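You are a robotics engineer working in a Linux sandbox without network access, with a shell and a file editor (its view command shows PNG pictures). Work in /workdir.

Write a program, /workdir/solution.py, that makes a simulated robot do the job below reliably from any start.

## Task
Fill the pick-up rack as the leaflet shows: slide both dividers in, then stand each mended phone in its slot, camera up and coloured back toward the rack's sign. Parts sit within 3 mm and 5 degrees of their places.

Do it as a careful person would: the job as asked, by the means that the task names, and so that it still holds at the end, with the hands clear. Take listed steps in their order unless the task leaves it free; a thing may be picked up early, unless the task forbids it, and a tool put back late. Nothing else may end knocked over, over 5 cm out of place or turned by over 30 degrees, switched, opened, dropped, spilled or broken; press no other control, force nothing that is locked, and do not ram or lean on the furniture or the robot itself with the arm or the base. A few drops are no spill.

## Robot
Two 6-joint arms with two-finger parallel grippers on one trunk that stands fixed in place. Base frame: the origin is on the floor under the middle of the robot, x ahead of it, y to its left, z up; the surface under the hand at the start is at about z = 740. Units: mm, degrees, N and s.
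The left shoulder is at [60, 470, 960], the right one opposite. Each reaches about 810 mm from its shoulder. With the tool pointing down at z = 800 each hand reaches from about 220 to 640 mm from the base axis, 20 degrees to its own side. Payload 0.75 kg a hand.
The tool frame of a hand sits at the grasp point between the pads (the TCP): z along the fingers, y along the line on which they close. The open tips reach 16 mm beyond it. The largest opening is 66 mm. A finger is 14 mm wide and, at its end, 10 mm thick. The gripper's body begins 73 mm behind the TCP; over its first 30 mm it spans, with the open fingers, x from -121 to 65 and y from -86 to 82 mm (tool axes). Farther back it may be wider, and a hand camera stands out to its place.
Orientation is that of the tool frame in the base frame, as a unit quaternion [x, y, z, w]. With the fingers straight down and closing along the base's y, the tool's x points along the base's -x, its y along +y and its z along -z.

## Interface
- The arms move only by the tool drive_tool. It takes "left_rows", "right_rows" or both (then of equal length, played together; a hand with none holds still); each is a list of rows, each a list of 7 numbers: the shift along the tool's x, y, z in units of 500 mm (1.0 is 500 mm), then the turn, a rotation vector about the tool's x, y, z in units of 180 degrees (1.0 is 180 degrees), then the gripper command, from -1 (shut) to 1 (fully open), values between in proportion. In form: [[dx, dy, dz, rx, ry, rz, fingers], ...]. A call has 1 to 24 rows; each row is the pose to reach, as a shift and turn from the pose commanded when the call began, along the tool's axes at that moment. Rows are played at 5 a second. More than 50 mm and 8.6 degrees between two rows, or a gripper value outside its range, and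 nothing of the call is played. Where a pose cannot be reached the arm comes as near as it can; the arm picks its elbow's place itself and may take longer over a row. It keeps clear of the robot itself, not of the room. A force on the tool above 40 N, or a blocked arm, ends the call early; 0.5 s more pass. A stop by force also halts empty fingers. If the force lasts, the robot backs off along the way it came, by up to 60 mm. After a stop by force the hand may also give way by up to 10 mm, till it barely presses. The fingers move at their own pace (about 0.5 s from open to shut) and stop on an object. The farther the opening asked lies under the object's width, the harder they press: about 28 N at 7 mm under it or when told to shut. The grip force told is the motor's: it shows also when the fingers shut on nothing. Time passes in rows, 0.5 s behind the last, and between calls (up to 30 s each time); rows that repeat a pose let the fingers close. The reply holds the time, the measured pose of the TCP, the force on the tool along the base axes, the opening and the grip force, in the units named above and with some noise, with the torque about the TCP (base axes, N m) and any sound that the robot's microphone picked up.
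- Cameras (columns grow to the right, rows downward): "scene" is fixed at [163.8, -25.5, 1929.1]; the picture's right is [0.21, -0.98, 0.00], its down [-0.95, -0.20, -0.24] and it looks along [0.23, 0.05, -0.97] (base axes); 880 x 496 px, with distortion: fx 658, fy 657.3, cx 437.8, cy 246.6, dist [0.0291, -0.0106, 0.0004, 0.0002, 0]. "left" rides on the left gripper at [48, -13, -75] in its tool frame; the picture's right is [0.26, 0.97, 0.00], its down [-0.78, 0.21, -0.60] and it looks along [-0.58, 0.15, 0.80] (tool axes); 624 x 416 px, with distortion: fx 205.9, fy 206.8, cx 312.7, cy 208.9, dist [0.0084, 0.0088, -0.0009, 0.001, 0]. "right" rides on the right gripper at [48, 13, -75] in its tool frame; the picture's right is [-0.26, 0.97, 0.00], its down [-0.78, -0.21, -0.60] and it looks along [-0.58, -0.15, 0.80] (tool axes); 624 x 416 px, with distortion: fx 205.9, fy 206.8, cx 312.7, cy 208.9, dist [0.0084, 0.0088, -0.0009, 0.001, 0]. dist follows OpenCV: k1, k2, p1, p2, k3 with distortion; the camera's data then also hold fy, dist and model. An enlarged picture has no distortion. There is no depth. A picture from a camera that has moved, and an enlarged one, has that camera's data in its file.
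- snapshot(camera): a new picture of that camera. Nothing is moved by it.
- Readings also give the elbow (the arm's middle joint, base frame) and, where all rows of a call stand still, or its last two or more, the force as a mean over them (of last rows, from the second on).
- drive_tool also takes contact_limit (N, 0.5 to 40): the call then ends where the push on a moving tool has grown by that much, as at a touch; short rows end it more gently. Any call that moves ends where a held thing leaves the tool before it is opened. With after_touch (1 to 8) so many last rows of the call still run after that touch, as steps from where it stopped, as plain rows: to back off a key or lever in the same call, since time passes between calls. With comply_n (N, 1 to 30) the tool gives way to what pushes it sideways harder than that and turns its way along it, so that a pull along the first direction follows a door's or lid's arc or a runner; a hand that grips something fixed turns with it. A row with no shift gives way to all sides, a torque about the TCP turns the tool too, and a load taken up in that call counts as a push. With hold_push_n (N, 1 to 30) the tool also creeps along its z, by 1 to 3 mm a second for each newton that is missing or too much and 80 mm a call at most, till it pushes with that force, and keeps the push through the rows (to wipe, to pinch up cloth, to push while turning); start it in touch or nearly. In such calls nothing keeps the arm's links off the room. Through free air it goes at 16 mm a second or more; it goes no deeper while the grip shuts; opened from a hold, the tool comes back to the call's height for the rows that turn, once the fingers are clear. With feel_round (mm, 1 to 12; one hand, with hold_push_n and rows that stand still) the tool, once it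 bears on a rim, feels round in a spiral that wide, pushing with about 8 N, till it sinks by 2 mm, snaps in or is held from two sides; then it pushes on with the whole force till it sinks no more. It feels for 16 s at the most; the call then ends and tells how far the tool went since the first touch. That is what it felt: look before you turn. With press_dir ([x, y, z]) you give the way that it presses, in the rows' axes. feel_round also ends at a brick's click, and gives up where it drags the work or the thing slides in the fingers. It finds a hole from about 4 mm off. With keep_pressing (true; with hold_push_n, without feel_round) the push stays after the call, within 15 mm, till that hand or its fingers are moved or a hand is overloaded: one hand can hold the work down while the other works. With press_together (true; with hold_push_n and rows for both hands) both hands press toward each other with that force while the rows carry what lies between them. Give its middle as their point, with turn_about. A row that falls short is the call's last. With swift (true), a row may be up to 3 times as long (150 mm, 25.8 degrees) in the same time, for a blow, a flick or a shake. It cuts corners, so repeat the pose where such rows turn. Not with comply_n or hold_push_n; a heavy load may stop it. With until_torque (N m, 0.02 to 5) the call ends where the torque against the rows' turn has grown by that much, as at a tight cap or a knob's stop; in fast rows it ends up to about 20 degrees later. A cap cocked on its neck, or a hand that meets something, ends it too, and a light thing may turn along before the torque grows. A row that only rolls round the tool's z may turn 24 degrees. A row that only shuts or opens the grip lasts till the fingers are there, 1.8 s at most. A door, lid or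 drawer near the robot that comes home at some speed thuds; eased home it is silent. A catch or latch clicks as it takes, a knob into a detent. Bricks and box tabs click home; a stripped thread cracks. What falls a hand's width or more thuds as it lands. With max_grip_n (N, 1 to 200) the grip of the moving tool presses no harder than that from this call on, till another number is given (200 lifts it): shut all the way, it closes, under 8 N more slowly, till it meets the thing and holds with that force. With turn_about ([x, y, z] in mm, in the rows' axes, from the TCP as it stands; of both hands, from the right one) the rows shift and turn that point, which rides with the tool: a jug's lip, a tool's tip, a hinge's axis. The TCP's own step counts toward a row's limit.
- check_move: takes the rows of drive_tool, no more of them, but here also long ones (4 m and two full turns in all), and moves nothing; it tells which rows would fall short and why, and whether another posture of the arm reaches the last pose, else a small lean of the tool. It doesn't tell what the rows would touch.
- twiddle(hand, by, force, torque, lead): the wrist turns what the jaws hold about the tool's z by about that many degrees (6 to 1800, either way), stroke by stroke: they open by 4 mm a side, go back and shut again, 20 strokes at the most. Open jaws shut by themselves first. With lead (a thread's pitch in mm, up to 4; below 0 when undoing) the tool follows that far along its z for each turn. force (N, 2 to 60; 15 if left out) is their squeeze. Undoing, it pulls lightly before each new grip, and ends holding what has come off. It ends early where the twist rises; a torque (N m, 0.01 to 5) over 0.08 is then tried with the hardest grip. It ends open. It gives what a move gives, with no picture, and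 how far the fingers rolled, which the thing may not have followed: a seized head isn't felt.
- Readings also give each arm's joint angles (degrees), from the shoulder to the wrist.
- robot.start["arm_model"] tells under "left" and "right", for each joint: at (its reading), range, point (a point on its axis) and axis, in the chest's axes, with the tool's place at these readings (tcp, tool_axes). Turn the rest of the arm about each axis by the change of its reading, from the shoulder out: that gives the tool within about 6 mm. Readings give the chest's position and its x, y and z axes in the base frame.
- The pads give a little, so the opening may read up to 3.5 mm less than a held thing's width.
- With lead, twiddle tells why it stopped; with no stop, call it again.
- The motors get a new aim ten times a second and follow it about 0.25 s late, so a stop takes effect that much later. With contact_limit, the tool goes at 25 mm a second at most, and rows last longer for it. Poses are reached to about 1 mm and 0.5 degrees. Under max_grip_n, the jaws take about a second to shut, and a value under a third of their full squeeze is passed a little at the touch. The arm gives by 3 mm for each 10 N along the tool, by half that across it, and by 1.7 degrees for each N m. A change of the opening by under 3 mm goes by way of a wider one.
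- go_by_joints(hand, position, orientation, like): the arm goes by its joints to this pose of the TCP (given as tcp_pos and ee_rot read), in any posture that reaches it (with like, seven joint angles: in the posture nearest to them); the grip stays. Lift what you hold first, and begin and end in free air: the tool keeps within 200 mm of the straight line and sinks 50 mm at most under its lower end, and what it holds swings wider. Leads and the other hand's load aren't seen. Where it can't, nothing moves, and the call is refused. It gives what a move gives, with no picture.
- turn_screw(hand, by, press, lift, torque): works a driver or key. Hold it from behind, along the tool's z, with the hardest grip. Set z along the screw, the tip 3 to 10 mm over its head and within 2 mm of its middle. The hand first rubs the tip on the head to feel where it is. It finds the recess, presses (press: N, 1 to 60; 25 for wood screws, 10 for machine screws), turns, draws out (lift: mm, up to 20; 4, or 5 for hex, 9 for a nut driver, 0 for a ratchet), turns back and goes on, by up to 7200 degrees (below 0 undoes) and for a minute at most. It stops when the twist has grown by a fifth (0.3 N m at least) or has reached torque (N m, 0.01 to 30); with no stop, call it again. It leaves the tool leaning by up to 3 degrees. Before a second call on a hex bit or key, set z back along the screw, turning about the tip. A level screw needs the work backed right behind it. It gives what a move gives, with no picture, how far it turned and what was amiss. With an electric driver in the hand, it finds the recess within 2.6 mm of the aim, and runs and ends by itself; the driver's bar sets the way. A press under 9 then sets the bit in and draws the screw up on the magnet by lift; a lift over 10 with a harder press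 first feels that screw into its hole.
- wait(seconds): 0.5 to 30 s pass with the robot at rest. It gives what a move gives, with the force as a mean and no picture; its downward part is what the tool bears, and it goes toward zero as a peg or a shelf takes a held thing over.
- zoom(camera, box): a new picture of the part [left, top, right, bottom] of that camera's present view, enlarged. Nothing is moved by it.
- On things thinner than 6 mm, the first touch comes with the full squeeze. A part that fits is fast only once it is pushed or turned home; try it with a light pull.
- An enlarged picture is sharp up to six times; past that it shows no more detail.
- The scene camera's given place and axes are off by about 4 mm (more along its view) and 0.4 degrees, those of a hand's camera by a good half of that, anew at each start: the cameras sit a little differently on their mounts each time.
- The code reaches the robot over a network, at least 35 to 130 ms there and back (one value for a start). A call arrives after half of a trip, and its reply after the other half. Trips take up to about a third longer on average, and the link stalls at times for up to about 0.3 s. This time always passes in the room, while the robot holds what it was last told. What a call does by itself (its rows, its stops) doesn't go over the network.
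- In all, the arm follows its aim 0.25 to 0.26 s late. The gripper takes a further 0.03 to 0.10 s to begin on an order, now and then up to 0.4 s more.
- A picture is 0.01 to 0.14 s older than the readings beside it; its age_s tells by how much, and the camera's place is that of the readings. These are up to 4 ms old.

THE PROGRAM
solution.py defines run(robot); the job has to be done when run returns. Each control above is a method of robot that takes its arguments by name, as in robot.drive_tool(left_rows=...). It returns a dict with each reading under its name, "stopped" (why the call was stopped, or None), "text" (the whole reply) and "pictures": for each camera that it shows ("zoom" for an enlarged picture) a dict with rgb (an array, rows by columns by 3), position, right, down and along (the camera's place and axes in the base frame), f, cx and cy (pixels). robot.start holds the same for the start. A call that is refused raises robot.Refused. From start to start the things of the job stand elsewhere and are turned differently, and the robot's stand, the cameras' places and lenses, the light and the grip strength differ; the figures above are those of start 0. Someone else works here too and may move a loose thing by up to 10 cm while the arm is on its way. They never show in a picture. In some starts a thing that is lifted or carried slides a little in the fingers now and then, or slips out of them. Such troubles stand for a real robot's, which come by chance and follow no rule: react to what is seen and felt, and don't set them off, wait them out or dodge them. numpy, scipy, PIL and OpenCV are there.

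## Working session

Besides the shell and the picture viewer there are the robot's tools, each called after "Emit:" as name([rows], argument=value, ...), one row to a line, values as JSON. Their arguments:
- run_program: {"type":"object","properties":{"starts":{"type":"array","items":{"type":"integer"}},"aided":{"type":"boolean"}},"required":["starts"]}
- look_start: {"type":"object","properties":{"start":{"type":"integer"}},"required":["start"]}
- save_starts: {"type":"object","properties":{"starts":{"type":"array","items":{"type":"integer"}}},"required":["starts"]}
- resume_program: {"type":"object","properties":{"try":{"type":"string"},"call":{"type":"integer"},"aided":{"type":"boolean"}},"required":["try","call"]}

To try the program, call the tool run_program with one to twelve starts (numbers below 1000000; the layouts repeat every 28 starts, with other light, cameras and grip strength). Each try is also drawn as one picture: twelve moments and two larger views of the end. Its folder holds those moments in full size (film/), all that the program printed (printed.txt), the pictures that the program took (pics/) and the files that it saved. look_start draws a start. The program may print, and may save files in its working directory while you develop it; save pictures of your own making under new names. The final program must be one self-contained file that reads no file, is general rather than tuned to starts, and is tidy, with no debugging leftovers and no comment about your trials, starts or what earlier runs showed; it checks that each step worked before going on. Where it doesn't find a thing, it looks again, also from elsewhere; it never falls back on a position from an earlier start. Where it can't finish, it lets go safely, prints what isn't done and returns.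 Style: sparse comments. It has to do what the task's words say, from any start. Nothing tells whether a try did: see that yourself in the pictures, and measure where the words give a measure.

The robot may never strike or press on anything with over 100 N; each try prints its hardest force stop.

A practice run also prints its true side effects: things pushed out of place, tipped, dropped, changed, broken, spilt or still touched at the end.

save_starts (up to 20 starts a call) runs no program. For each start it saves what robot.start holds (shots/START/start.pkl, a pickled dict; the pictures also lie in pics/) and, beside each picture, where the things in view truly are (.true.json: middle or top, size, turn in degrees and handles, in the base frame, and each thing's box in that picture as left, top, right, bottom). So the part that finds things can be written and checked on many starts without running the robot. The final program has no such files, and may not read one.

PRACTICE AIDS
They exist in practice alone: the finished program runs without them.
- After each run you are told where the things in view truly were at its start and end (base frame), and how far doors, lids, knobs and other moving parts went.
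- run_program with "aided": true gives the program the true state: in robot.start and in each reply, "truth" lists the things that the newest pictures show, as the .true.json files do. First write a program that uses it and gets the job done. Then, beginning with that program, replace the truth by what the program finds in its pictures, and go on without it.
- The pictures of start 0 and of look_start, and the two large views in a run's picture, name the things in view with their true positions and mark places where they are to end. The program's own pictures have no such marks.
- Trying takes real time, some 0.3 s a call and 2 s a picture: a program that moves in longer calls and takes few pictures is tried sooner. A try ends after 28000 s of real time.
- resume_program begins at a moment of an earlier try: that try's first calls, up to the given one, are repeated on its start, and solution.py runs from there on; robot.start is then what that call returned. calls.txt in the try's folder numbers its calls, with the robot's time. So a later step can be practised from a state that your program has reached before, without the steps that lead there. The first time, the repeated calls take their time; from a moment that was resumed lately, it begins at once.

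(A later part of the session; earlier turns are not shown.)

```bash
cd /workdir/dev; head -c 29000 p9_job.py
```

```text
# ---------------------------------------------------------------- the hands' skills

PARK = {"left": pose(rz(45) @ ry(180), (290, 700, 1030)), "right": pose(rz(-45) @ ry(180), (290, -700, 1030))}
CARRY = {"left": [-48, 18, 78, 0, 84], "right": [62, 35, 55, 0, 85]}


def cheapest(costs, fits):
    return next((k for k in np.argsort(costs)[:np.isfinite(costs).sum()] if fits(k)), None)


class Hands:
    def __init__(self, robot):
        self.rig = Rig(robot)
        self.bench = Bench(self.rig)
        self.left, self.right = self.arms = self.rig.left, self.rig.right
        self.rack, self.rng = self.bench.rack, np.random.default_rng(0)

    def other(self, arm):
        return self.left if arm is self.right else self.right

    def go(self, arm, T, floor=TABLE + 40):
        world = self.bench.world([self.other(arm)], floor=floor)
        x, y = self.bench.edge
        over_table = Solid([box(x + 90, 640, y + 120, 480, 0, 1000)])
        for speed in 0.8 if arm.load else 1, 0.5, 0.4, 0.3, 0.3:
            if not self.rig.drive(arm, find_path(world, arm, arm.joints(T), over_table, self.rng), speed):
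                return
            if not arm.stretched():
                break
        raise Trouble(f"the {arm.side} arm was stopped on its way")

    def park(self, arm, floor=TABLE + 40):
        """Out of the way; a load stays over the table."""
        T = arm.tool(np.r_[CARRY[arm.side], arm.q[5]]) if arm.load else PARK[arm.side]
        if apart(arm.tool(), T)[0] > 50:
            self.go(arm, T, floor)

    def go_to_view(self, arm, target, distance, wanted):
        """Takes a camera to a roomy place to see a point from; wanted rates joint angles and camera poses."""
        self.park(self.other(arm))
        turn = Rotation.from_euler("ZYZ", self.rng.uniform([-180, 125, -180], [180, 180, 180], (2000, 3)), True)
        C = np.array([pose(R) for R in turn.as_matrix()]) @ arm.lens
        C[:, :3, 3] = target - C[:, :3, :3] @ unit(np.array([0, -0.46, 1])) * distance
        q, world = arm.joints(C @ inv(arm.lens)), self.bench.world([self.other(arm)])
        best = cheapest(strain(q) + duration(q, arm.q) / 30 + wanted(q, C),
                        lambda k: arm_gap(world, arm, q[k], OPEN) > 45)
        if best is None:
            raise Trouble(f"no place for the {arm.side} camera to look from")
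        self.go(arm, arm.tool(q[best]))

    def look(self, arm, thing, least=0.55):
        """Measures a thing at rest with a hand's camera."""
        here = SimpleNamespace(camera=arm.side, q=arm.q, T=arm.tool() @ arm.lens)
        slack = np.linalg.norm(self.rig.calibration.doubt(here)[3:])
        view = self.bench.zoom(arm.side, self.bench.extent(thing), 14 + 9 * slack)
        fit = self.bench.measure(thing, view)
        if fit.quality < least:
            raise Trouble(f"the {thing.name} is not where it was")
        self.bench.note(thing, view, fit)
        return view, fit

    def fit_lens(self, arm):
        """The camera's true place on the hand, from how it sees the fingers."""
        fingers = np.vstack([TIPS * [1, 0, 9], TIPS * [1, 1.6, -1]])
        view = self.rig.zoom(arm.side, apply(arm.tool(), fingers))
        view.blockers = []
        return fit_outline(view, fingers_solid(arm.width), inv(arm.mount), np.diag([2] * 3 + [0.05] * 3),
                           COLOURS["finger"])

    def calibrate(self, arm, thing, distance):
        """Looks at one thing from five different postures; the scene camera shows that it stayed put."""
        lenses, visited, failures, calibration = [], [], 0, self.rig.calibration

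        def novelty(q, C):
            if not visited:
                return abs(q[:, 3:] - [0, 80, 0]).sum(1) / 50
            return -np.linalg.norm((q[:, None] - visited) / [20, 20, 30, 30, 15, 80], axis=2).min(1).clip(0, 4)

        above, before = self.bench.from_above(thing)
        calibration.begin(arm, thing, above, before)
        self.bench.note(thing, above, before)
        self.rig.grip(arm, OPEN)
        while len(visited) - failures < 5:
            self.go_to_view(arm, thing.points().mean(0), distance, novelty)
            visited.append(arm.q)
            if len(lenses) < 3:
                lenses.append(self.fit_lens(arm))
                best = max(lenses, key=lambda fit: fit.quality)
                arm.lens = inv(best.M) if best.quality > 0.5 else arm.mount
            try:
                view, fit = self.look(arm, thing, 0.66 - 0.03 * failures)
                calibration.add(arm, view, fit)
                self.bench.note(thing, view, fit)
            except Trouble:
                failures += 1
                if failures > 3:
                    raise
        self.park(arm)
        after = self.bench.from_above(thing)[1]
        bearings = [unit(apply(fit.M, thing.block).mean(0)) for fit in (before, after)]
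        if np.linalg.norm(bearings[0] - bearings[1]) * after.M[2, 3] > 3:
            raise Trouble(f"the {thing.name} has moved")

    def inspect_load(self, arm, free=True):
        """Measures how the load lies in the fingers: as it was seized, slid a little or, in free air, turned far."""
        thing, grasp = arm.load, arm.grasp
        view = self.bench.zoom(arm.side, apply(arm.load_pose(), thing.hull_points), 30)

        def attempt(slide, turn=0):
            G = arm.seized @ PADS @ pose(ry(turn)) @ inv(PADS)
            root = spread((G @ PADS, [1.2 * slide, 0.8, slide, 3.5 if grasp.width > 20 else 0.6, 1.3 * slide, 0.6]))
            return self.bench.fit(thing, view, view.T @ inv(arm.lens) @ inv(G), root)

        fit = still = attempt(1)
        slid = attempt(6)
        if slid.quality > max(still.quality + 0.04, 0.7 * still.quality + 0.25):
            fit = slid
        if fit.quality < 0.5 and free:
            view = self.bench.zoom(arm.side, apply(arm.tool(), box(-90, 90, -50, 50, -20, 120)))
            turned = max((attempt(7, turn) for turn in range(-80, 81, 20)), key=lambda fit: fit.quality)
            fit = turned if turned.quality > 0.6 else fit
        arm.askew = arm.askew + 1 if fit.quality < 0.35 else 0
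        if arm.askew:
            raise Trouble(f"the {thing.name} lies askew in the {arm.side} hand")
        arm.grasp = grasp._replace(G=inv(arm.lens @ fit.M))
        if fit is not still:
            arm.seized = arm.grasp.G
        thing.pose = arm.load_pose()

    def close_on(self, arm, thing, grasp, look):
        """From the standoff: looks again, moves in and shuts the fingers."""
        clear, wide = overlap(thing.solid, grasp), grasp.width > 20
        tips = TIPS * [1, grasp.opening / OPEN, 1]
        self.rig.line(arm, thing.pose @ grasp.G @ shift(z=-clear - 10))
        look()
        T = thing.pose @ grasp.G

        def miss(back, tolerance):
            return abs((apply(shift(z=back) @ inv(T) @ arm.tool(), tips) - tips) / tolerance).max()

        self.rig.settle(arm, T @ shift(z=-clear), lambda: miss(clear, [4, 1.3 if wide else 2.5, 4]),
                        T @ shift(z=-clear - 12))
        try:
            # A first short step shows whether a fingertip has come down on top of it.
            for back in [clear - 15] * int(clear > 22) + [0]:
                self.rig.settle(arm, T @ shift(z=-back), lambda: miss(back, [6, 2.5, 4 if back else 2]), None,
                                0.25, False, 2)
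                if miss(back, [10, 5, np.clip(bite(grasp.G) - 2.8, 2, 5) if wide else 5]) > 1:
                    raise Trouble(f"the fingers do not get round the {thing.name}")
            G = inv(thing.pose) @ arm.tool()
            self.rig.grip(arm, 0, ease=True)
            if not arm.holds(grasp):
                raise Trouble(f"the fingers did not get the {thing.name}")
        except Trouble:
            thing.misses.append(T)
            self.let_go(arm, grasp.opening, clear + 25)
            raise
        arm.load, arm.seized, arm.askew = thing, squared(G), 0
        arm.grasp = grasp._replace(G=arm.seized)
        thing.seat, thing.checked, thing.sought = None, False, False
        thing.expect(arm.load_pose())

    def let_go(self, arm, opening, distance):
        arm.load = None
        self.rig.grip(arm, opening)
        self.rig.line(arm, arm.tool() @ shift(z=-distance), 0.4, free=False)

    def put_back(self, arm):
        """Sets the load down where it was found or on an empty spot, as low and as level as the grip allows."""
        thing, G, opening = arm.load, arm.grasp.G, arm.grasp.opening
        level = apply(thing.home, thing.block)[:, 2].min()
        if thing.solid is DIVIDER:
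            P = thing.home @ np.array([pose(rx(lean)) for lean in range(-40, 41, 4)])
        else:
            tilts = self.rng.normal(size=(3000, 3)) * [1, 1, 0] * self.rng.choice([1, 12, 35], (3000, 1))
            P = np.array([pose(rz(self.rng.uniform(0, 360)) @ rot(tilt) @ ry(self.rng.choice([0, 180])))
                          for tilt in tilts])
            P[:, :2, 3] = self.rng.choice([thing.home[:2, 3], *self.bench.spots], len(P))
            level = np.where((P[:, :2, 3] == thing.home[:2, 3]).all(1), level, TABLE)
        lowest = apply(P, np.vstack([thing.block, apply(G, hand_model(round(opening)).solid.points)]))[..., 2].min(1)
        P[:, 2, 3] += level + 2 - lowest
        q = arm.joints(np.array([P @ G, shift(z=50) @ P @ G, P @ G @ shift(z=-40)]))
        cost = strain(q).max(0) + (P[:, 2, 3] - level) / 2 + 9 * (P[:, 2, 2] < 0)
        cost += np.linalg.norm(P[:, :2, 3] - thing.home[:2, 3], axis=1) / 60
        world = self.bench.world([self.other(arm)], floor=TABLE - 30)
        best = cheapest(cost, lambda k: arm_gap(world, arm, q[:, k], opening).min() > 0)
        if best is None:
            raise Trouble(f"no way to lay the {thing.name} down")
        self.go(arm, shift(z=50) @ P[best] @ G)
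        self.rig.line(arm, P[best] @ G, 0.2, free=False)
        thing.expect(None)
        self.let_go(arm, opening, 40)

    def in_the_air(self):
        """Many poses of a load over the table, and the place that is best for it."""
        P = np.array([pose(R) for R in Rotation.random(3000, self.rng).as_matrix()])
        middle = np.array([self.bench.edge[0] + 200, 0, 880])
        P[:, :3, 3] = middle + self.rng.uniform([-70, -120, 0], [90, 160, 170], (3000, 3))
        return P, middle

    def show(self, arm):
        """Holds a phone's back up to the scene camera to tell which end has the lenses."""
        self.park(self.other(arm))
        thing, P, world = arm.load, self.in_the_air()[0], self.bench.world([self.other(arm)])
        q = arm.joints(P @ arm.grasp.G)
        eye = unit(self.rig.cameras["scene"].T[:3, 3] - P[:, :3, 3])
        best = cheapest(strain(q) + duration(q, arm.q) / 20 + 15 * (1 - (P[:, :3, 2] * eye).sum(1)),
                        lambda k: arm_gap(world, arm, q[k], OPEN, arm.grasp, thing) > 30)
        if best is None:
            raise Trouble(f"no way to show the {thing.name}")
        self.go(arm, arm.tool(q[best]))
        self.inspect_load(arm)
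        thing.expect(arm.load_pose(), ROUGH)
        view, fit = self.bench.from_above(thing)
        turn = thing.weigh_ends(camera_end(view, fit.M))
        arm.seized, arm.grasp = turn @ arm.seized, arm.grasp._replace(G=turn @ arm.grasp.G)
        thing.end += 0.4

    def meeting(self, giver, taker, grasp):
        """A pose of the load over the table that both hands reach with ease, or None."""
        (P, middle), world = self.in_the_air(), self.bench.world()
        for scale in 1, 0.5, 0:
            q = [arm.joints(np.array([P @ G, P @ G @ shift(z=-STANDOFF)]))
                 for arm, G in ((giver, giver.grasp.G), (taker, grasp.G))]
            cost = strain(q[0]).max(0) + strain(q[1]).max(0) + duration(q[0][0], giver.q) / 12
            cost += np.linalg.norm((P[:, :3, 3] - middle) / [70, 150, 50], axis=1)
            best = np.argsort(cost)[:80]
            gap = np.minimum(arm_gap(world, giver, q[0][:, best], OPEN, giver.grasp, giver.load),
                             arm_gap(world, taker, q[1][:, best], OPEN)).min(0)
            a, b = (bone_points(arm.bones(angles[0, best])) for arm, angles in zip((giver, taker), q))
            gap = np.minimum(gap, np.linalg.norm(a[:, :, None] - b[:, None], axis=3).min((1, 2)) - 2 * BONE)
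            cost = cost[best] + np.where(gap > 20, np.clip(50 - gap, 0, 50) / 8, np.inf)
            P = P[best[np.argsort(cost)[:min(10, np.isfinite(cost).sum())]]]
            if not len(P) or not scale:
                return P[0] if len(P) else None
            steps = self.rng.normal(size=(60, 6)) * scale * [25, 25, 25, 10, 10, 10]
            P = np.concatenate([P] + [P @ twist(step) for step in steps])


# ---------------------------------------------------------------- the job


def entry(thing):
    """How far over its seat a thing is just clear of the rack."""
    if thing.solid is DIVIDER:
        return STEPS[0] - GROOVE_FLOOR
    row = SLOT_Y.index(thing.place[1, 3])
    return STEPS[row] - SLOT_FLOORS[row]


class Job(Hands):
    def final_costs(self, thing, grasps, least=-1.5):
        """What it costs the right hand to seat a thing with each of these grasps."""
        world = self.bench.world(but=[thing], floor=TABLE)
        seated = self.rack.pose @ thing.place @ np.array([grasp.G for grasp in grasps])
        T = np.array([shift(z=z) @ seated for z in (0, entry(thing), entry(thing) + 25)] + [seated @ shift(z=-35)])
        cost = strain(self.right.joints(T)).max(0)
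        for k in np.flatnonzero(np.isfinite(cost)):
            gap = hand_gap(world, T[:, k], grasps[k].width + 8, 4).min()
            cost[k] += max(7 - gap, 0) + 5 * max(2 - gap, 0) if gap > least else np.inf
        return cost

    def choose_grasp(self, thing, keep=None):
        """The arm and grasp that make for the easiest way from where a thing lies to its place."""
        divider = thing.solid is DIVIDER
        grasps = DIVIDER_GRASPS if divider else top_grasps(thing.pose)
        to_go = None if divider else costs_to_go(self.final_costs(thing, FINALS))
        T = thing.pose @ np.array([grasp.G for grasp in grasps]).reshape(-1, 4, 4)
        options = []
        for arm in [self.right] if divider else self.arms:
            q = arm.joints(np.array([T, T @ shift(z=-STANDOFF)]))
            cost = strain(q).max(0) + [grasp.cost for grasp in grasps]
            cost += self.final_costs(thing, grasps) if divider else (to_go[arm.side] + TAKE_COSTS).min()
            for miss in thing.misses:
                cost += 6 * np.exp(-np.linalg.norm((T - miss)[:, :3, 2:] * [60, 1], axis=(1, 2)) / 15)
            if keep:
                cost += np.minimum(abs(q[0] - keep[1]).max(1) / 6, 6) if arm is keep[0] else 6
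            options += [(cost[k], arm, grasps[k], q[:, k]) for k in np.flatnonzero(np.isfinite(cost))]
        world, best = self.bench.world(but=[thing], floor=TABLE - 30), (np.inf, None, None)
        for cost, arm, grasp, q in sorted(options, key=lambda option: option[0]):
            if cost >= best[0]:
                break
            gap = arm_gap(world, arm, q, grasp.opening).min()
            if gap < 0.5 and arm_gap(world, arm, q, grasp.opening, spare=-5).min() < (-2.5 if keep else -6):
                continue
            cost += max(8 - gap, 0) / 1.5 + 3 * max(2 - gap, 0)
            if not divider and cost < best[0]:
                rest = to_go[arm.side] - (to_go[arm.side] + TAKE_COSTS).min()
                cost += (meeting_costs(grasp, cost + rest + TAKE_COSTS < best[0]) + rest).min()
            if cost < best[0]:
                best = cost, arm, grasp
        if best[0] == np.inf:
            raise Trouble(f"no way to take the {thing.name} to its place")
        return best[1:]

    def go_beside(self, thing):
        """Takes the right hand's camera to where it sees the side of a divider."""
        others = [apply(inv(thing.pose), t.pose[:3, 3]) for t in self.bench.resting(thing) if t.solid is DIVIDER]
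        sides = [-np.sign(p[0]) for p in others if np.linalg.norm(p) < 70] or [1, -1]

        def wanted(q, C):
            across = unit(apply(inv(thing.pose), C[:, :3, 3]))[:, 0]
            return 20 * np.clip(0.6 - np.max([side * across for side in sides], 0), 0, 1)

        self.go_to_view(self.right, thing.points().mean(0), 240, wanted)

    def go_in_front(self, aside):
        """Takes the right hand's camera to where it sees the phones' backs, with the rack across the picture."""
        middle = self.rack.pose @ shift(z=95)

        def wanted(q, C):
            C = inv(middle) @ C
            return 12 * np.linalg.norm(unit(C[:, :3, 3]) - [aside, -0.5, 0.85], axis=1) + 6 * abs(C[:, 0, 1])

        self.go_to_view(self.right, middle[:3, 3], 255, wanted)

    def view_divider(self, thing):
        """Tells its high end from its low end."""
        self.go_beside(thing)
        view = self.bench.zoom("right", thing.points(), 30)
        fit = max((self.bench.fit(thing, view, thing.pose @ pose(rz(flip)), np.diag(STANDING)) for flip in (0, 180)),
                  key=lambda fit: fit.quality)
        if fit.quality < 0.45:
            raise Trouble(f"the {thing.name} is not where it was")
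        self.bench.note(thing, view, fit)

    def pick(self, thing):
        if thing.solid is DIVIDER:
            self.view_divider(thing)
        keep = None
        for _ in range(4):
            arm, grasp = self.choose_grasp(thing, keep)
            T = thing.pose @ grasp.G @ shift(z=-STANDOFF)
            distance, angle = apart(arm.tool(), T)
            if keep and distance < 25 and angle < 15:
                break
            self.park(self.other(arm))
            self.rig.grip(arm, grasp.opening)
            self.go(arm, T)
            view, fit = self.look(arm, thing)
            if thing.solid is PHONE:
                thing.weigh_ends(camera_end(view, fit.M))
            keep = arm, arm.joints(thing.pose @ grasp.G)
        else:
            raise Trouble(f"no steady view of the {thing.name}")
        thing.home = thing.pose if thing.home is None else thing.home
        self.close_on(arm, thing, grasp, lambda: self.look(arm, thing, 0.5))
        self.rig.line(arm, shift(z=45) @ arm.tool(), 0.4, free=False)
        self.inspect_load(arm)

    def hand_over(self, giver):
        taker, thing = self.other(giver), giver.load
        self.park(taker)
        for _ in range(3):
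            to_go = costs_to_go(self.final_costs(thing, FINALS))[giver.side]
            cost = meeting_costs(giver.grasp, np.isfinite(to_go)) + to_go
            plans = ((TAKES[k], self.meeting(giver, taker, TAKES[k])) for k in np.argsort(cost)[:8] if cost[k] < np.inf)
            grasp, P = next((plan for plan in plans if plan[1] is not None), (None, None))
            if grasp is None:
                raise Trouble(f"no way to pass the {thing.name} on")
            planned = giver.grasp.G
            self.go(giver, P @ planned)
            self.inspect_load(giver)
            if apart(planned, giver.grasp.G)[0] < 8:
                break
        thing.expect(giver.load_pose(), np.array([4, 4, 4, 2, 2, 2.0]))
        self.rig.grip(taker, grasp.opening)
        self.go(taker, thing.pose @ grasp.G @ shift(z=-STANDOFF))
        self.look(taker, thing, 0.45)
        self.close_on(taker, thing, grasp, lambda: self.look(taker, thing, 0.45))
        self.let_go(giver, giver.grasp.opening, STANDOFF)
        self.inspect_load(taker)

    def over(self, thing, offset, lean=0.0):
        """The tool's pose that holds the load so far off its seat, in the rack's axes, leaning toward the sign."""
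        return self.rack.pose @ shift(*offset) @ thing.place @ pose(rx(lean)) @ self.right.grasp.G

    def foot_error(self, thing, T):
        """How far the ends of the load's foot are from where this pose of the tool would have them."""
        foot = np.array([[0, -52, 0], [0, 52, 0]] if thing.solid is DIVIDER else [[-22, -62.5, 0], [22, -62.5, 0]])
        foot = apply(inv(self.right.grasp.G), foot)
        return (apply(self.right.tool(), foot) - apply(T, foot)) @ self.rack.pose[:3, :3]

    def hover(self, thing, T, tolerance, free):
        self.rig.settle(self.right, T, lambda: abs(self.foot_error(thing, T) / tolerance).max(), shift(z=11) @ T,
                        0.3, free)

    def lower(self, thing, T, patience):
        """One step down; False if the load bears on something. Long steps against a rim would tip the rack."""
        self.rig.line(self.right, T, 0.25, free=False)
        short = self.foot_error(thing, T)[:, 2].mean() - patience
        return short < (2.5 if self.right.upward_force > max(self.right.drags) + 3 else 7.5)

    def insert(self, thing):
        arm, rim, divider = self.right, entry(thing), thing.solid is DIVIDER
        self.park(self.left)
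        self.go(arm, self.over(thing, (0, 0, rim + 25)))
        for attempt, (across, along) in enumerate(((0, 0), (0, 1.5), (1.5, 1), (-1.5, 2), (0, 3))):
            self.inspect_load(arm)
            self.look(arm, self.rack, 0.4)
            if self.final_costs(thing, [arm.grasp], -4)[0] == np.inf:
                arm.grasp = arm.grasp._replace(final=False)
                return
            if divider:
                # It clears the back wall, then rides down it, leaning so that its toe clears the front wall.
                lean = 2.5 + along
                steps = [self.over(thing, (across, -3 - along, rim + z), lean) for z in (6, -10, -18)]
                steps += [self.over(thing, (0, 2 + along, z), lean) for z in (52, 33, 26, 18)]
                steps.append(self.over(thing, (0, 0, 6), 1))
            else:
                steps = [self.over(thing, (0, across, z)) for z in (rim + 8, rim - 8, rim - 16)]
                steps.append(self.over(thing, (0, 0, 6)))
            self.hover(thing, steps[0], [0.9, 2.2, 3.5] if divider else [3, 1.2, 3.5], True)
            if all(self.lower(thing, step, attempt / 2) for step in steps[1:]):
                return self.seat(thing)
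            self.rig.line(arm, shift(z=17) @ steps[0], 0.3, free=False)
        arm.grasp = arm.grasp._replace(final=not divider)
        raise Trouble(f"the {thing.name} does not go in")

    def seat(self, thing, by_sight=True):
        """Sets the load down in the middle of its slot, lets go and measures how it stands."""
        arm, phone = self.right, thing.solid is PHONE

        def error():
            return self.foot_error(thing, self.over(thing, (0, 0, 0))).mean(0)

        for attempt in range(4 if phone else 1):
            if phone:
                if by_sight:
                    self.inspect_load(arm, free=False)
                    self.look(arm, self.rack, 0.36)
                    if (abs(error()[:2]) > [14, 7]).any():
                        raise Trouble(f"the {thing.name} seems to be beside its slot")
                if attempt and abs(error() / [0.9, 1.3, 4]).max() < 1 + 0.3 * attempt:
                    break
                self.hover(thing, self.over(thing, (0, 0, 5)), [0.9, 1.5, 4], False)
            self.rig.line(arm, self.over(thing, (0, 0, -2.5)), 0.2, free=False)
        if error()[2] > 8:
            raise Trouble(f"the {thing.name} does not go home")
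        thing.seat = inv(self.rack.pose) @ arm.load_pose()
        thing.expect(arm.load_pose())
        self.let_go(arm, self.release_opening(thing, arm.grasp), 45)
        self.review(thing)

    def release_opening(self, thing, grasp):
        world, T = self.bench.world(but=[thing], floor=TABLE), thing.pose @ grasp.G
        openings = np.minimum(grasp.width + np.array([10, 14, 18]), OPEN)
        return max(o for o in openings if o == openings[0] or hand_gap(world, T, o, 0) > 4)

    def check(self, thing, view):
        """Measures how a thing stands, in a picture in which the rack has just been measured."""
        home = self.rack.pose @ thing.place
        if thing.solid is DIVIDER:
            fit = self.bench.fit(thing, view, home, np.diag([0.6, 1.2, 2, 0.6, 0.8, 0.4]))
        else:
            # A phone either stands upright or has tipped over against one wall of its slot.
            foot = home @ shift(np.clip((thing.seat - thing.place)[0, 3], -10, 10), -62.5)
            fit, *tipped = (self.bench.fit(thing, view, foot @ pose(rx(lean), (0, 0, -0.3 * lean)) @ shift(y=62.5),
                                           spread((shift(y=-62.5), [3.5, 0.3, 1.2, 0.2 + abs(lean) / 5, 0.6, 0.2])))
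                            for lean in (0, 5, -5))
            fit = max([fit] + [f for f in tipped if f.quality > fit.quality + 0.08], key=lambda f: f.quality)
        if fit.quality > 0.55:
            thing.expect(view.T @ fit.M)
            thing.seat, thing.checked = inv(self.rack.pose) @ thing.pose, True
        return fit.quality > 0.55

    def rack_views(self, thing):
        """Pictures in which the rack has been measured, the best for this thing first."""
        if thing.solid is PHONE:
            for arm in self.arms:
                self.park(arm)
            view = self.bench.survey_rack()
            if view:
                yield view
        for aside in 0, 0.35, -0.35:
            if thing.solid is DIVIDER:
                self.go_beside(thing)
            else:
                self.go_in_front(aside)
            yield self.look(self.right, self.rack, 0.45)[0]

    def review(self, thing):
        """Measures how a thing stands in the rack, and from above also the phones that a hand may have brushed."""
        thing.checked = False
        for view in self.rack_views(thing):
            for other in self.bench.riders(self.rack):
                if other is thing or other.solid is PHONE and view.camera == "scene":
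                    self.check(other, view)
            if thing.checked:
                return
        thing.pose = thing.seat = None
        raise Trouble(f"the {thing.name} does not stand in its slot")

    def straighten(self, thing):
        """Takes hold of a thing in its slot, shifts it by what it was seen to be off and sets it down again."""
        arm, grasps = self.right, DIVIDER_GRASPS if thing.solid is DIVIDER else TAKES[len(RELAYS):]
        cost = self.final_costs(thing, grasps) + [grasp.cost for grasp in grasps]
        if cost.min() == np.inf:
            raise Trouble(f"no room to take the {thing.name} again")
        grasp = grasps[np.argmin(cost + duration(arm.joints(thing.pose @ np.array([g.G for g in grasps])), arm.q) / 4)]
        grasp = grasp._replace(opening=self.release_opening(thing, grasp))
        self.park(self.left)
        self.rig.grip(arm, grasp.opening)
        self.go(arm, thing.pose @ grasp.G @ shift(z=-50))
        self.close_on(arm, thing, grasp, lambda: self.look(arm, thing, 0.45))
        self.rig.line(arm, shift(z=5) @ arm.tool(), 0.25, free=False)
        self.seat(thing, by_sight=False)

    def place(self, thing):
        """Does whatever is left to do, from wherever the thing is."""
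        again, phone = 0, thing.solid is PHONE
        for _ in range(16):
            holder = self.bench.holder(thing)
            if holder and (holder.askew > 1 or not phone and not holder.grasp.final):
                self.put_back(holder)
                self.recover()
            elif holder and phone and thing.end < 1:
                self.show(holder)
            elif holder is self.right and holder.grasp.final:
                self.insert(thing)
            elif holder:
                self.hand_over(holder)
            elif thing.pose is None:
                self.search(thing)
            elif thing.seat is None:
                self.pick(thing)
            elif not thing.checked:
                self.review(thing)
            elif thing.in_place(2.2 + 0.2 * again if phone else 3, 3.5):
                return
            else:
                again += 1
                self.straighten(thing)
        raise Trouble(f"the {thing.name} does not come to its place")

    def search(self, thing):
        """Looks for a thing on the table, also face down, then in its own slot, then with the hands' cameras."""
        def found(camera):
            top = self.bench.overview(camera)
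            return self.bench.find(thing, top) or thing.solid is PHONE and self.bench.find(thing, top, face_down=True)

        for arm in self.arms:
            self.park(arm)
        if found("scene"):
            return
        if thing.home is not None and not thing.sought:
            thing.seat, thing.pose, thing.sought = thing.place, self.rack.pose @ thing.place, True
            return self.review(thing)
        for arm, side in (self.right, -1), (self.left, 1):
            for x, y in () if arm.load else ((480, 120), (480, 400)):
                self.go_to_view(arm, np.array([x, side * y, TABLE]), 330, lambda q, C: 10 * C[:, 2, 2])
                if found(arm.side):
                    return
        raise Trouble(f"the {thing.name} is not to be seen")

    def back_off(self):
        """Draws a load straight out of the rack, and empty fingers straight back f
```

```bash
cd /workdir/dev; tail -c +28900 p9_job.py; echo ------; cat dbg.py; echo -----; cat v.sh; cat ed.py; cat t17.py; cat fake.py
```

```text
f back_off(self):
        """Draws a load straight out of the rack, and empty fingers straight back from what they are near."""
        for arm in sorted(self.arms, key=lambda arm: arm.load is not None):
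            if arm.load:
                rise = self.over(arm.load, (0, 0, entry(arm.load) + 25))[:3, 3] - arm.tool()[:3, 3]
                if arm is self.right and np.linalg.norm(rise[:2]) < 80 and rise[2] > 5:
                    self.rig.line(arm, shift(z=rise[2]) @ arm.tool(), 0.3, free=False)
            elif arm_gap(self.bench.world([self.other(arm)]), arm, arm.q, arm.width) < 15:
                self.let_go(arm, min(max(arm.opening, arm.width + 10, 18), OPEN), 50)
            self.park(arm)

    def recover(self):
        self.back_off()
        self.bench.survey()

    def persist(self, step, *things):
        for attempt in range(6):
            try:
                if attempt:
                    self.recover()
                return step(*things)
            except Trouble as trouble:
                if attempt == 5:
                    raise
                print(f"Trying again: {trouble}.")

    def calibrate_on_best(self, arm):
        bright = [t for t in self.bench.resting() if t.solid is PHONE and t.colour != "black"]
        if arm is self.right and self.rack.pose is not None:
            self.calibrate(arm, self.rack, 300)
        elif bright:
            handy = [400, SHOULDER[arm.side][1] / 2]
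            self.calibrate(arm, min(bright, key=lambda t: np.linalg.norm(t.pose[:2, 3] - handy)), 210)
        else:
            raise Trouble("no phone is to be seen")

    def prepare(self):
        for arm in self.right, self.left:
            self.park(arm, TABLE + 120)
        self.bench.survey()

    def reach(self, thing):
        return np.linalg.norm((self.rack.pose @ thing.place)[:2, 3] - SHOULDER["right"][:2])

    def work(self):
        self.persist(self.prepare)
        for arm in self.right, self.left:
            self.persist(self.calibrate_on_best, arm)
        self.persist(self.bench.survey)
        if self.rack.pose is None:
            self.persist(self.search, self.rack)
        for _ in range(3):
            for group in [self.bench.dividers] + self.bench.rows:
                for thing in sorted(group, key=self.reach, reverse=True):
                    try:
                        if not thing.in_place(2.7, 4.5):
                            self.persist(self.place, thing)
                    except Trouble as trouble:
                        if thing.solid is DIVIDER:
                            raise
                        print(f"Leaving it for later: {trouble}.")
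                        self.leave()
            if all(thing.in_place(2.7, 4.5) for thing in self.bench.dividers + self.bench.phones):
                break

    def leave(self):
        """Empties the hands and takes them clear."""
        try:
            self.persist(self.empty_hands)
        except Trouble as trouble:
            print(f"The hands are not clear: {trouble}.")

    def empty_hands(self):
        self.back_off()
        for arm in self.arms:
            if arm.load:
                self.put_back(arm)
                self.recover()


def run(robot):
    job = Job(robot)
    try:
        job.work()
    except Trouble as trouble:
        print(f"Giving up: {trouble}.")
    job.leave()
    undone = [thing.name for thing in job.bench.dividers + job.bench.phones if not thing.in_place()]
    print("Not in place: " + ", ".join(undone) + "." if undone else "The rack is filled.")
------


# ================================================================ development only
import pickle, time, sys, traceback
np.set_printoptions(suppress=True, linewidth=200, precision=1)
DBG = SimpleNamespace(truth={}, log=[], n=0, calls=0, robot=None, t0=time.time(), last=None, save=True, job=None, rest={}, held=lambda: [a.load.colour + ' mended phone' for a in (DBG.job.arms if DBG.job else []) if a.load])
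def _truth(thing, T=None):
    T = thing.pose if T is None else T
    if thing.solid is RACK: t = DBG.truth.get('pick-up rack'); z = 740
    elif thing.solid is PHONE: t = DBG.truth.get(thing.colour + ' mended phone'); z = t and t[0]['centre'][2]
    else: t = DBG.truth.get('rack divider')
    if not t or T is None: return ''
    mid = apply(T, [0, 0, 48.5 if thing.solid is RACK else 52 if thing.solid is DIVIDER else 0])
    t = min(t, key=lambda a: np.linalg.norm(mid - a['centre']))
    return 'err %s yaw %.1f (tilt %.0f/%.0f)' % (mid - t['centre'], wrap(heading(T) - t['yaw']), np.degrees(np.arccos(min(1, abs(T[2, 2])))), t['tilt'])
class Spy:
    def __init__(s, r): s.r = r; s.start = r.start; s.Refused = r.Refused; s.take(r.start)
    def take(s, reply):
        new = {}
        for t in reply.get('truth') or []: new.setdefault(t['name'], []).append(t)
        for k, v in new.items():
            old = DBG.rest.setdefault(k, v)
            if k != 'rack divider' and 'mailer' not in k and k not in DBG.held() and np.linalg.norm(np.subtract(old[0]['centre'], v[0]['centre'])) + abs(wrap(old[0]['yaw'] - v[0]['yaw'])) * (v[0]['tilt'] < 45) > 3.5:
                print('  MOVED c%d' % DBG.calls, k, old[0]['centre'], old[0]['yaw'], '->', v[0]['centre'], v[0]['yaw'], 'tilt', v[0]['tilt']); DBG.rest[k] = v
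            elif k in DBG.held(): DBG.rest[k] = v
        DBG.truth.update(new)
        if 'right_tcp_pos' in reply: DBG.last = reply
        return reply
    def __getattr__(s, name):
        def call(**k):
            DBG.calls += 1
            r = s.take(getattr(s.r, name)(**k))
            if r.get('stopped'): print('  STOPPED', DBG.calls, r['stopped'])
            if name == 'drive_tool':
                DBG.log.append(dict(call=DBG.calls, args=k, reply={a: b for a, b in r.items() if a != 'pictures'}))
                if 'ound' in r['text'] or 'short' in r['text']: print('  TEXT', DBG.calls, [l for l in r['text'].split('\n') if 'ound' in l or 'short' in l])
            return r
        return call
def _draw(view, items, name):
    im = np.ascontiguousarray(np.clip(view.image[:, :, ::-1], 0, 255).astype(np.uint8))
    for solid, M, col in items:
        for p in view.edge_points(solid, M, 6)[1]: cv2.circle(im, tuple((p * 8).astype(int).tolist()), 7, col, -1, cv2.LINE_AA, 3)
    cv2.imwrite(name, im, [cv2.IMWRITE_JPEG_QUALITY, 88])
def _wrapfit(f, rack):
    def g(view, *a):
        fit = f(view, *a); solid, guess = (RACK, a[0]) if rack else a[:2]
        DBG.n += 1
        DBG.fit = 'f%03d' % DBG.n
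        if DBG.save:
            _draw(view, [(solid, guess, (255, 0, 0)), (solid, fit.M, (0, 0, 255))], 'f%03d_c%03d.jpg' % (DBG.n, DBG.calls))
        kind = 'R' if rack else 'P' if solid is PHONE else 'D' if solid is DIVIDER else solid.corners
        DBG.log.append(dict(call=DBG.calls, n=DBG.n, kind=kind, args=a if rack else a[1:], fit=tuple(fit), T=view.T, told=view.told, q=view.q, camera=view.camera,
                            gain=view.gain, f=view.f, c=view.c, blockers=[('R' if s is RACK else s.corners, M) for s, M in view.blockers]))
        return fit
    return g
fit_outline, fit_rack = _wrapfit(fit_outline, False), _wrapfit(fit_rack, True)
_vi = View.__init__
def _vinit(s, picture, gain=np.float32(1)): _vi(s, picture, gain); s.gain = gain
View.__init__ = _vinit
_fit = Bench.fit
def _bfit(s, thing, view, T, root):
    fit = _fit(s, thing, view, T, root)
    x = ' plain %.2f end %.2f' % (plainness(view, fit.M), camera_end(view, fit.M)) if thing.solid is PHONE and thing.seat is None and thing not in [a.load for a in s.rig.arms.values()] else ''
    col = '' if thing.solid is RACK else ' col %.1f' % unlike(tone(view.colour_of(thing.solid, fit.M)), tone(COLOURS[thing.colour]))
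    print('  %s c%d %s %s q %.2f%s%s d %s %s' % (DBG.fit, DBG.calls, view.camera, thing.name, fit.quality, col, x, untwist(inv(T) @ view.T @ fit.M), _truth(thing, view.T @ fit.M)))
    return fit
Bench.fit = _bfit
def _trace(cls, name, after=None):
    f = getattr(cls, name)
    def g(s, *a, **k):
        c = DBG.calls
        if not after: print(' >', name, c, 't', DBG.last['t'], *[getattr(x, 'name', getattr(x, 'side', '')) for x in a])
        r = f(s, *a, **k)
        if after: after(s, c, r, *a, **k)
        return r
    setattr(cls, name, g)
def _line(s, c, r, arm, T, *a, **k):
    print('    line c%d' % DBG.calls, arm.side, 'off', untwist(inv(T) @ arm.tool()), 'F', np.array(DBG.last[arm.side + '_wrist_force']), 'w', arm.width, *([] if not (arm.load and arm.grasp.final and DBG.job) else ['foot', DBG.job.foot_error(arm.load, DBG.job.over(arm.load, (0, 0, 0))).mean(0)]))
def _go(s, c, r, arm, T, *a, **k):
    print('    go c%d-%d' % (c, DBG.calls), arm.side, 'at', T[:3, 3], 'q', arm.q.round(), 'off', untwist(inv(T) @ arm.tool()), 'w', arm.width)
def _grip(s, c, r, arm, o, **k): print('    grip c%d' % DBG.calls, arm.side, o, 'w', arm.width, DBG.last[arm.side + '_grip_force'])
_trace(Rig, 'line', _line); _trace(Rig, 'grip', _grip)
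if 'Job' in globals():
    _trace(Job, 'go', _go)
    _ji = Job.__init__
    def _jinit(s, r): _ji(s, r); DBG.job = s
    Job.__init__ = _jinit
    def _check(s, c, r, thing, view):
        x = ''
        T = DBG.truth.get('pick-up rack'); t = DBG.truth.get('rack divider' if thing.solid is DIVIDER else thing.colour + ' mended phone')
        if T and t:
            R = pose(rz(T[0]['yaw']), [*T[0]['centre'][:2], 740]); want = apply(thing.place, [0, 0, 52 * (thing.solid is DIVIDER)])
            t = min(t, key=lambda a: np.linalg.norm(apply(inv(R), a['centre']) - want)); x = 'TRUE %s tilt %s' % (apply(inv(R), t['centre']) - want, t['tilt'])
        mid = [0, 0, 52 * (thing.solid is DIVIDER)]
        print('  CHECK' if r else '  UNSEEN', thing.name, apply(thing.seat, mid) - apply(thing.place, mid), '%.1f mm %.1f deg' % thing.error(), x)
    _trace(Job, 'check', _check)
    def _co(s, c, r, arm, thing, grasp, look): print('  HOLD', arm.side, 'wide' if grasp.width > 20 else 'flat', 'final' if grasp.final else '', 'tip', apply(arm.grasp.G, [PAD_X, 0, TIP]), 'dir', arm.grasp.G[:3, 2] * 10, 'q', arm.q.round())
    _trace(Job, 'close_on', _co)
    for _n in 'calibrate put_back pick hand_over insert seat straighten search recover review show'.split():
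        if hasattr(Job, _n): _trace(Job, _n)
_run = run if 'run' in globals() else None
def run(robot):
    out = sys.stdout; sys.stdout = open('dbg.txt', 'w', 1)
    try: (experiment if 'experiment' in globals() else _run)(Spy(robot))
    except Exception: traceback.print_exc(file=sys.stdout)
    finally:
        sys.stdout.close(); sys.stdout = out
        print(''.join([l for l in open('dbg.txt') if not l.startswith(' ')][-14:]), end='')
        print('calls', DBG.calls, 'real', round(time.time() - DBG.t0), 'sim', DBG.last['t'])
        pickle.dump(DBG.log, open('log.pkl', 'wb'))
-----
# compact trace: v.sh run from to
grep -v ' scene ' /workdir/runs/$1/dbg.txt | sed -e 's/  */ /g' -e 's/\[ /[/g' -e 's/ \]/]/g' -e 's/\. / /g' -e 's/\.\]/]/g' | awk -v a=$2 -v b=$3 '{ if (match($0, / c[0-9]+/)) c = substr($0, RSTART+2, RLENGTH-2)+0; if (c >= a && c <= b) print }' | cut -c1-${4:-170}
def sub(f, a, b, n=1):
    s=open(f).read(); assert s.count(a)==n, (f,a[:70],s.count(a)); open(f,'w').write(s.replace(a,b))
def cut(f, start, end, new):
    s=open(f).read(); assert s.count(start)==1,(start,s.count(start)); i=s.index(start); j=s.index(end,i+1) if end else len(s); open(f,'w').write(s[:i]+new+s[j:])
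from fake import *
import sys,builtins
S.print=lambda *a,**k:None
for n in map(int,sys.argv[1:]):
    j,r=make(n); t0=time.time(); out=[]
    for a in j.arms: j.park(a,860)
    ho=j.hand_over; cnt=[0]
    def h(*a): cnt[0]+=1; return ho(*a)
    j.hand_over=h
    for t in [t for g in [j.bench.dividers]+j.bench.rows for t in sorted(g,key=j.reach,reverse=True)]:
        if t.pose is None: out.append('?'); continue
        cnt[0]=0
        try: j.place(t); out.append(str(cnt[0])+'E'*(j.right.grasp.width>20))
        except Trouble as e:
            import traceback; fr=traceback.extract_tb(e.__traceback__)
            out.append('[%s: %s @%s]'%(t.name,e,'>'.join(f.name for f in fr[1:] if f.name not in('h',))))
            for a in j.arms: a.load=None; a.q=a.aim=a.joints(PARK[a.side]); r.T[a.side]=PARK[a.side]; r.state[a.side+'_joint angles']=np.insert(a.q*MIRROR[a.side],2,0); r.state[a.side+'_tcp_pos']=PARK[a.side][:3,3]; r.state[a.side+'_ee_rot']=Rotation.from_matrix(PARK[a.side][:3,:3]).as_quat()
            t.expect(j.rack.pose@t.place); t.seat=t.place
    print(n,' '.join(out),'rows',r.rows,'calls',r.calls,'cpu',round(time.time()-t0),flush=True)
"""Kinematic stand-in: perfect arms, perfect looks."""
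from dv import *
import S, json, glob, pickle
def truth(s):
    T={}
    for f in sorted(glob.glob(f'/workdir/shots/{s}/pics/*.true.json')):
        for t in json.load(open(f))['things']: T[t['name'],tuple(t.get('centre',()))]=t
    return list(T.values())
class Fake:
    class Refused(Exception): pass
    def __init__(s,n):
        s.start=pickle.load(open(f'/workdir/shots/{n}/start.pkl','rb')); s.state={k:v for k,v in s.start.items() if k!='pictures'}; s.state['stopped']=None; s.rows=0; s.calls=0
        s.T={h:pose(Rotation.from_quat(s.start[h+'_ee_rot']).as_matrix(),s.start[h+'_tcp_pos']) for h in SIDES}
    def drive_tool(s,**k):
        for h in SIDES:
            rows=k.get(h+'_rows')
            if rows:
                R=np.array(rows)[:,:6]*([500]*3+[180]*3); P=[np.eye(4)]+[twist(r) for r in R]
                assert len(rows)<=24
                for a,b in zip(P,P[1:]):
                    d=apart(a,b); assert d[0]<50 and d[1]<8.6,d
                s.T[h]=s.T[h]@P[-1]; s.rows+=len(rows); s.calls+=1
                s.state[h+'_tcp_pos']=s.T[h][:3,3]; s.state[h+'_ee_rot']=Rotation.from_matrix(s.T[h][:3,:3]).as_quat()
                s.state[h+'_joint angles']=np.insert(inverse(h,s.T[h])*MIRROR[h],2,0)
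                s.state[h+'_gripper_width']=max((rows[-1][6]+1)*33,s.held.get(h,0) if rows[-1][6]<-0.9 else 0)
        return s.state
    held={}
def make(n,rng=None):
    r=Fake(n); j=Job(r); b=j.bench; tr=truth(n)
    for a in j.arms: a.lag[:]=0; a.learn_lag=lambda *x:None
    b.rack.expect(truth_rack(tr))
    for t in b.phones:
        try: P,tilt=truth_phone(tr,t.colour)
        except IndexError: continue
        if tilt>1:
            e=[x for x in tr if x['name']==t.colour+' mended phone'][0]; dz=e['foot_top_z'][1]-e['foot_top_z'][0]-8
            P=P@pose(rx(tilt) if abs(dz-125*np.sin(np.radians(tilt)))<abs(dz-59*np.sin(np.radians(tilt))) else ry(tilt))
        t.expect(P)
    D=[pose(rz(t['yaw']),[*t['centre'][:2],744]) for t in tr if t['name']=='rack divider']
    for t,T,x in zip(b.dividers,D,(-GROOVE_X,GROOVE_X)): t.expect(T); t.place=shift(x,0,GROOVE_FLOOR)
    v=View(r.start['pictures']['scene']); v.image*=TopView(v).white_balance(); top=TopView(v)
    b.survey_table(top); b.survey_printer(top)
    j.look=lambda *a,**k:(None,SimpleNamespace(M=None)); S.camera_end=lambda *a:2; j.inspect_load=lambda *a,**k:None; j.go_beside=lambda t:None; b.note=lambda *a:None; j.view_divider=lambda t:None; j.review=lambda t:(j.go_in_front(0),setattr(t,"seat",t.place),setattr(t,"checked",True),t.expect(b.rack.pose@t.place))
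    co=j.close_on
    def close_on(arm,thing,grasp,look): r.held[arm.side]=grasp.width; co(arm,thing,grasp,look)
    j.close_on=close_on
    return j,r
```

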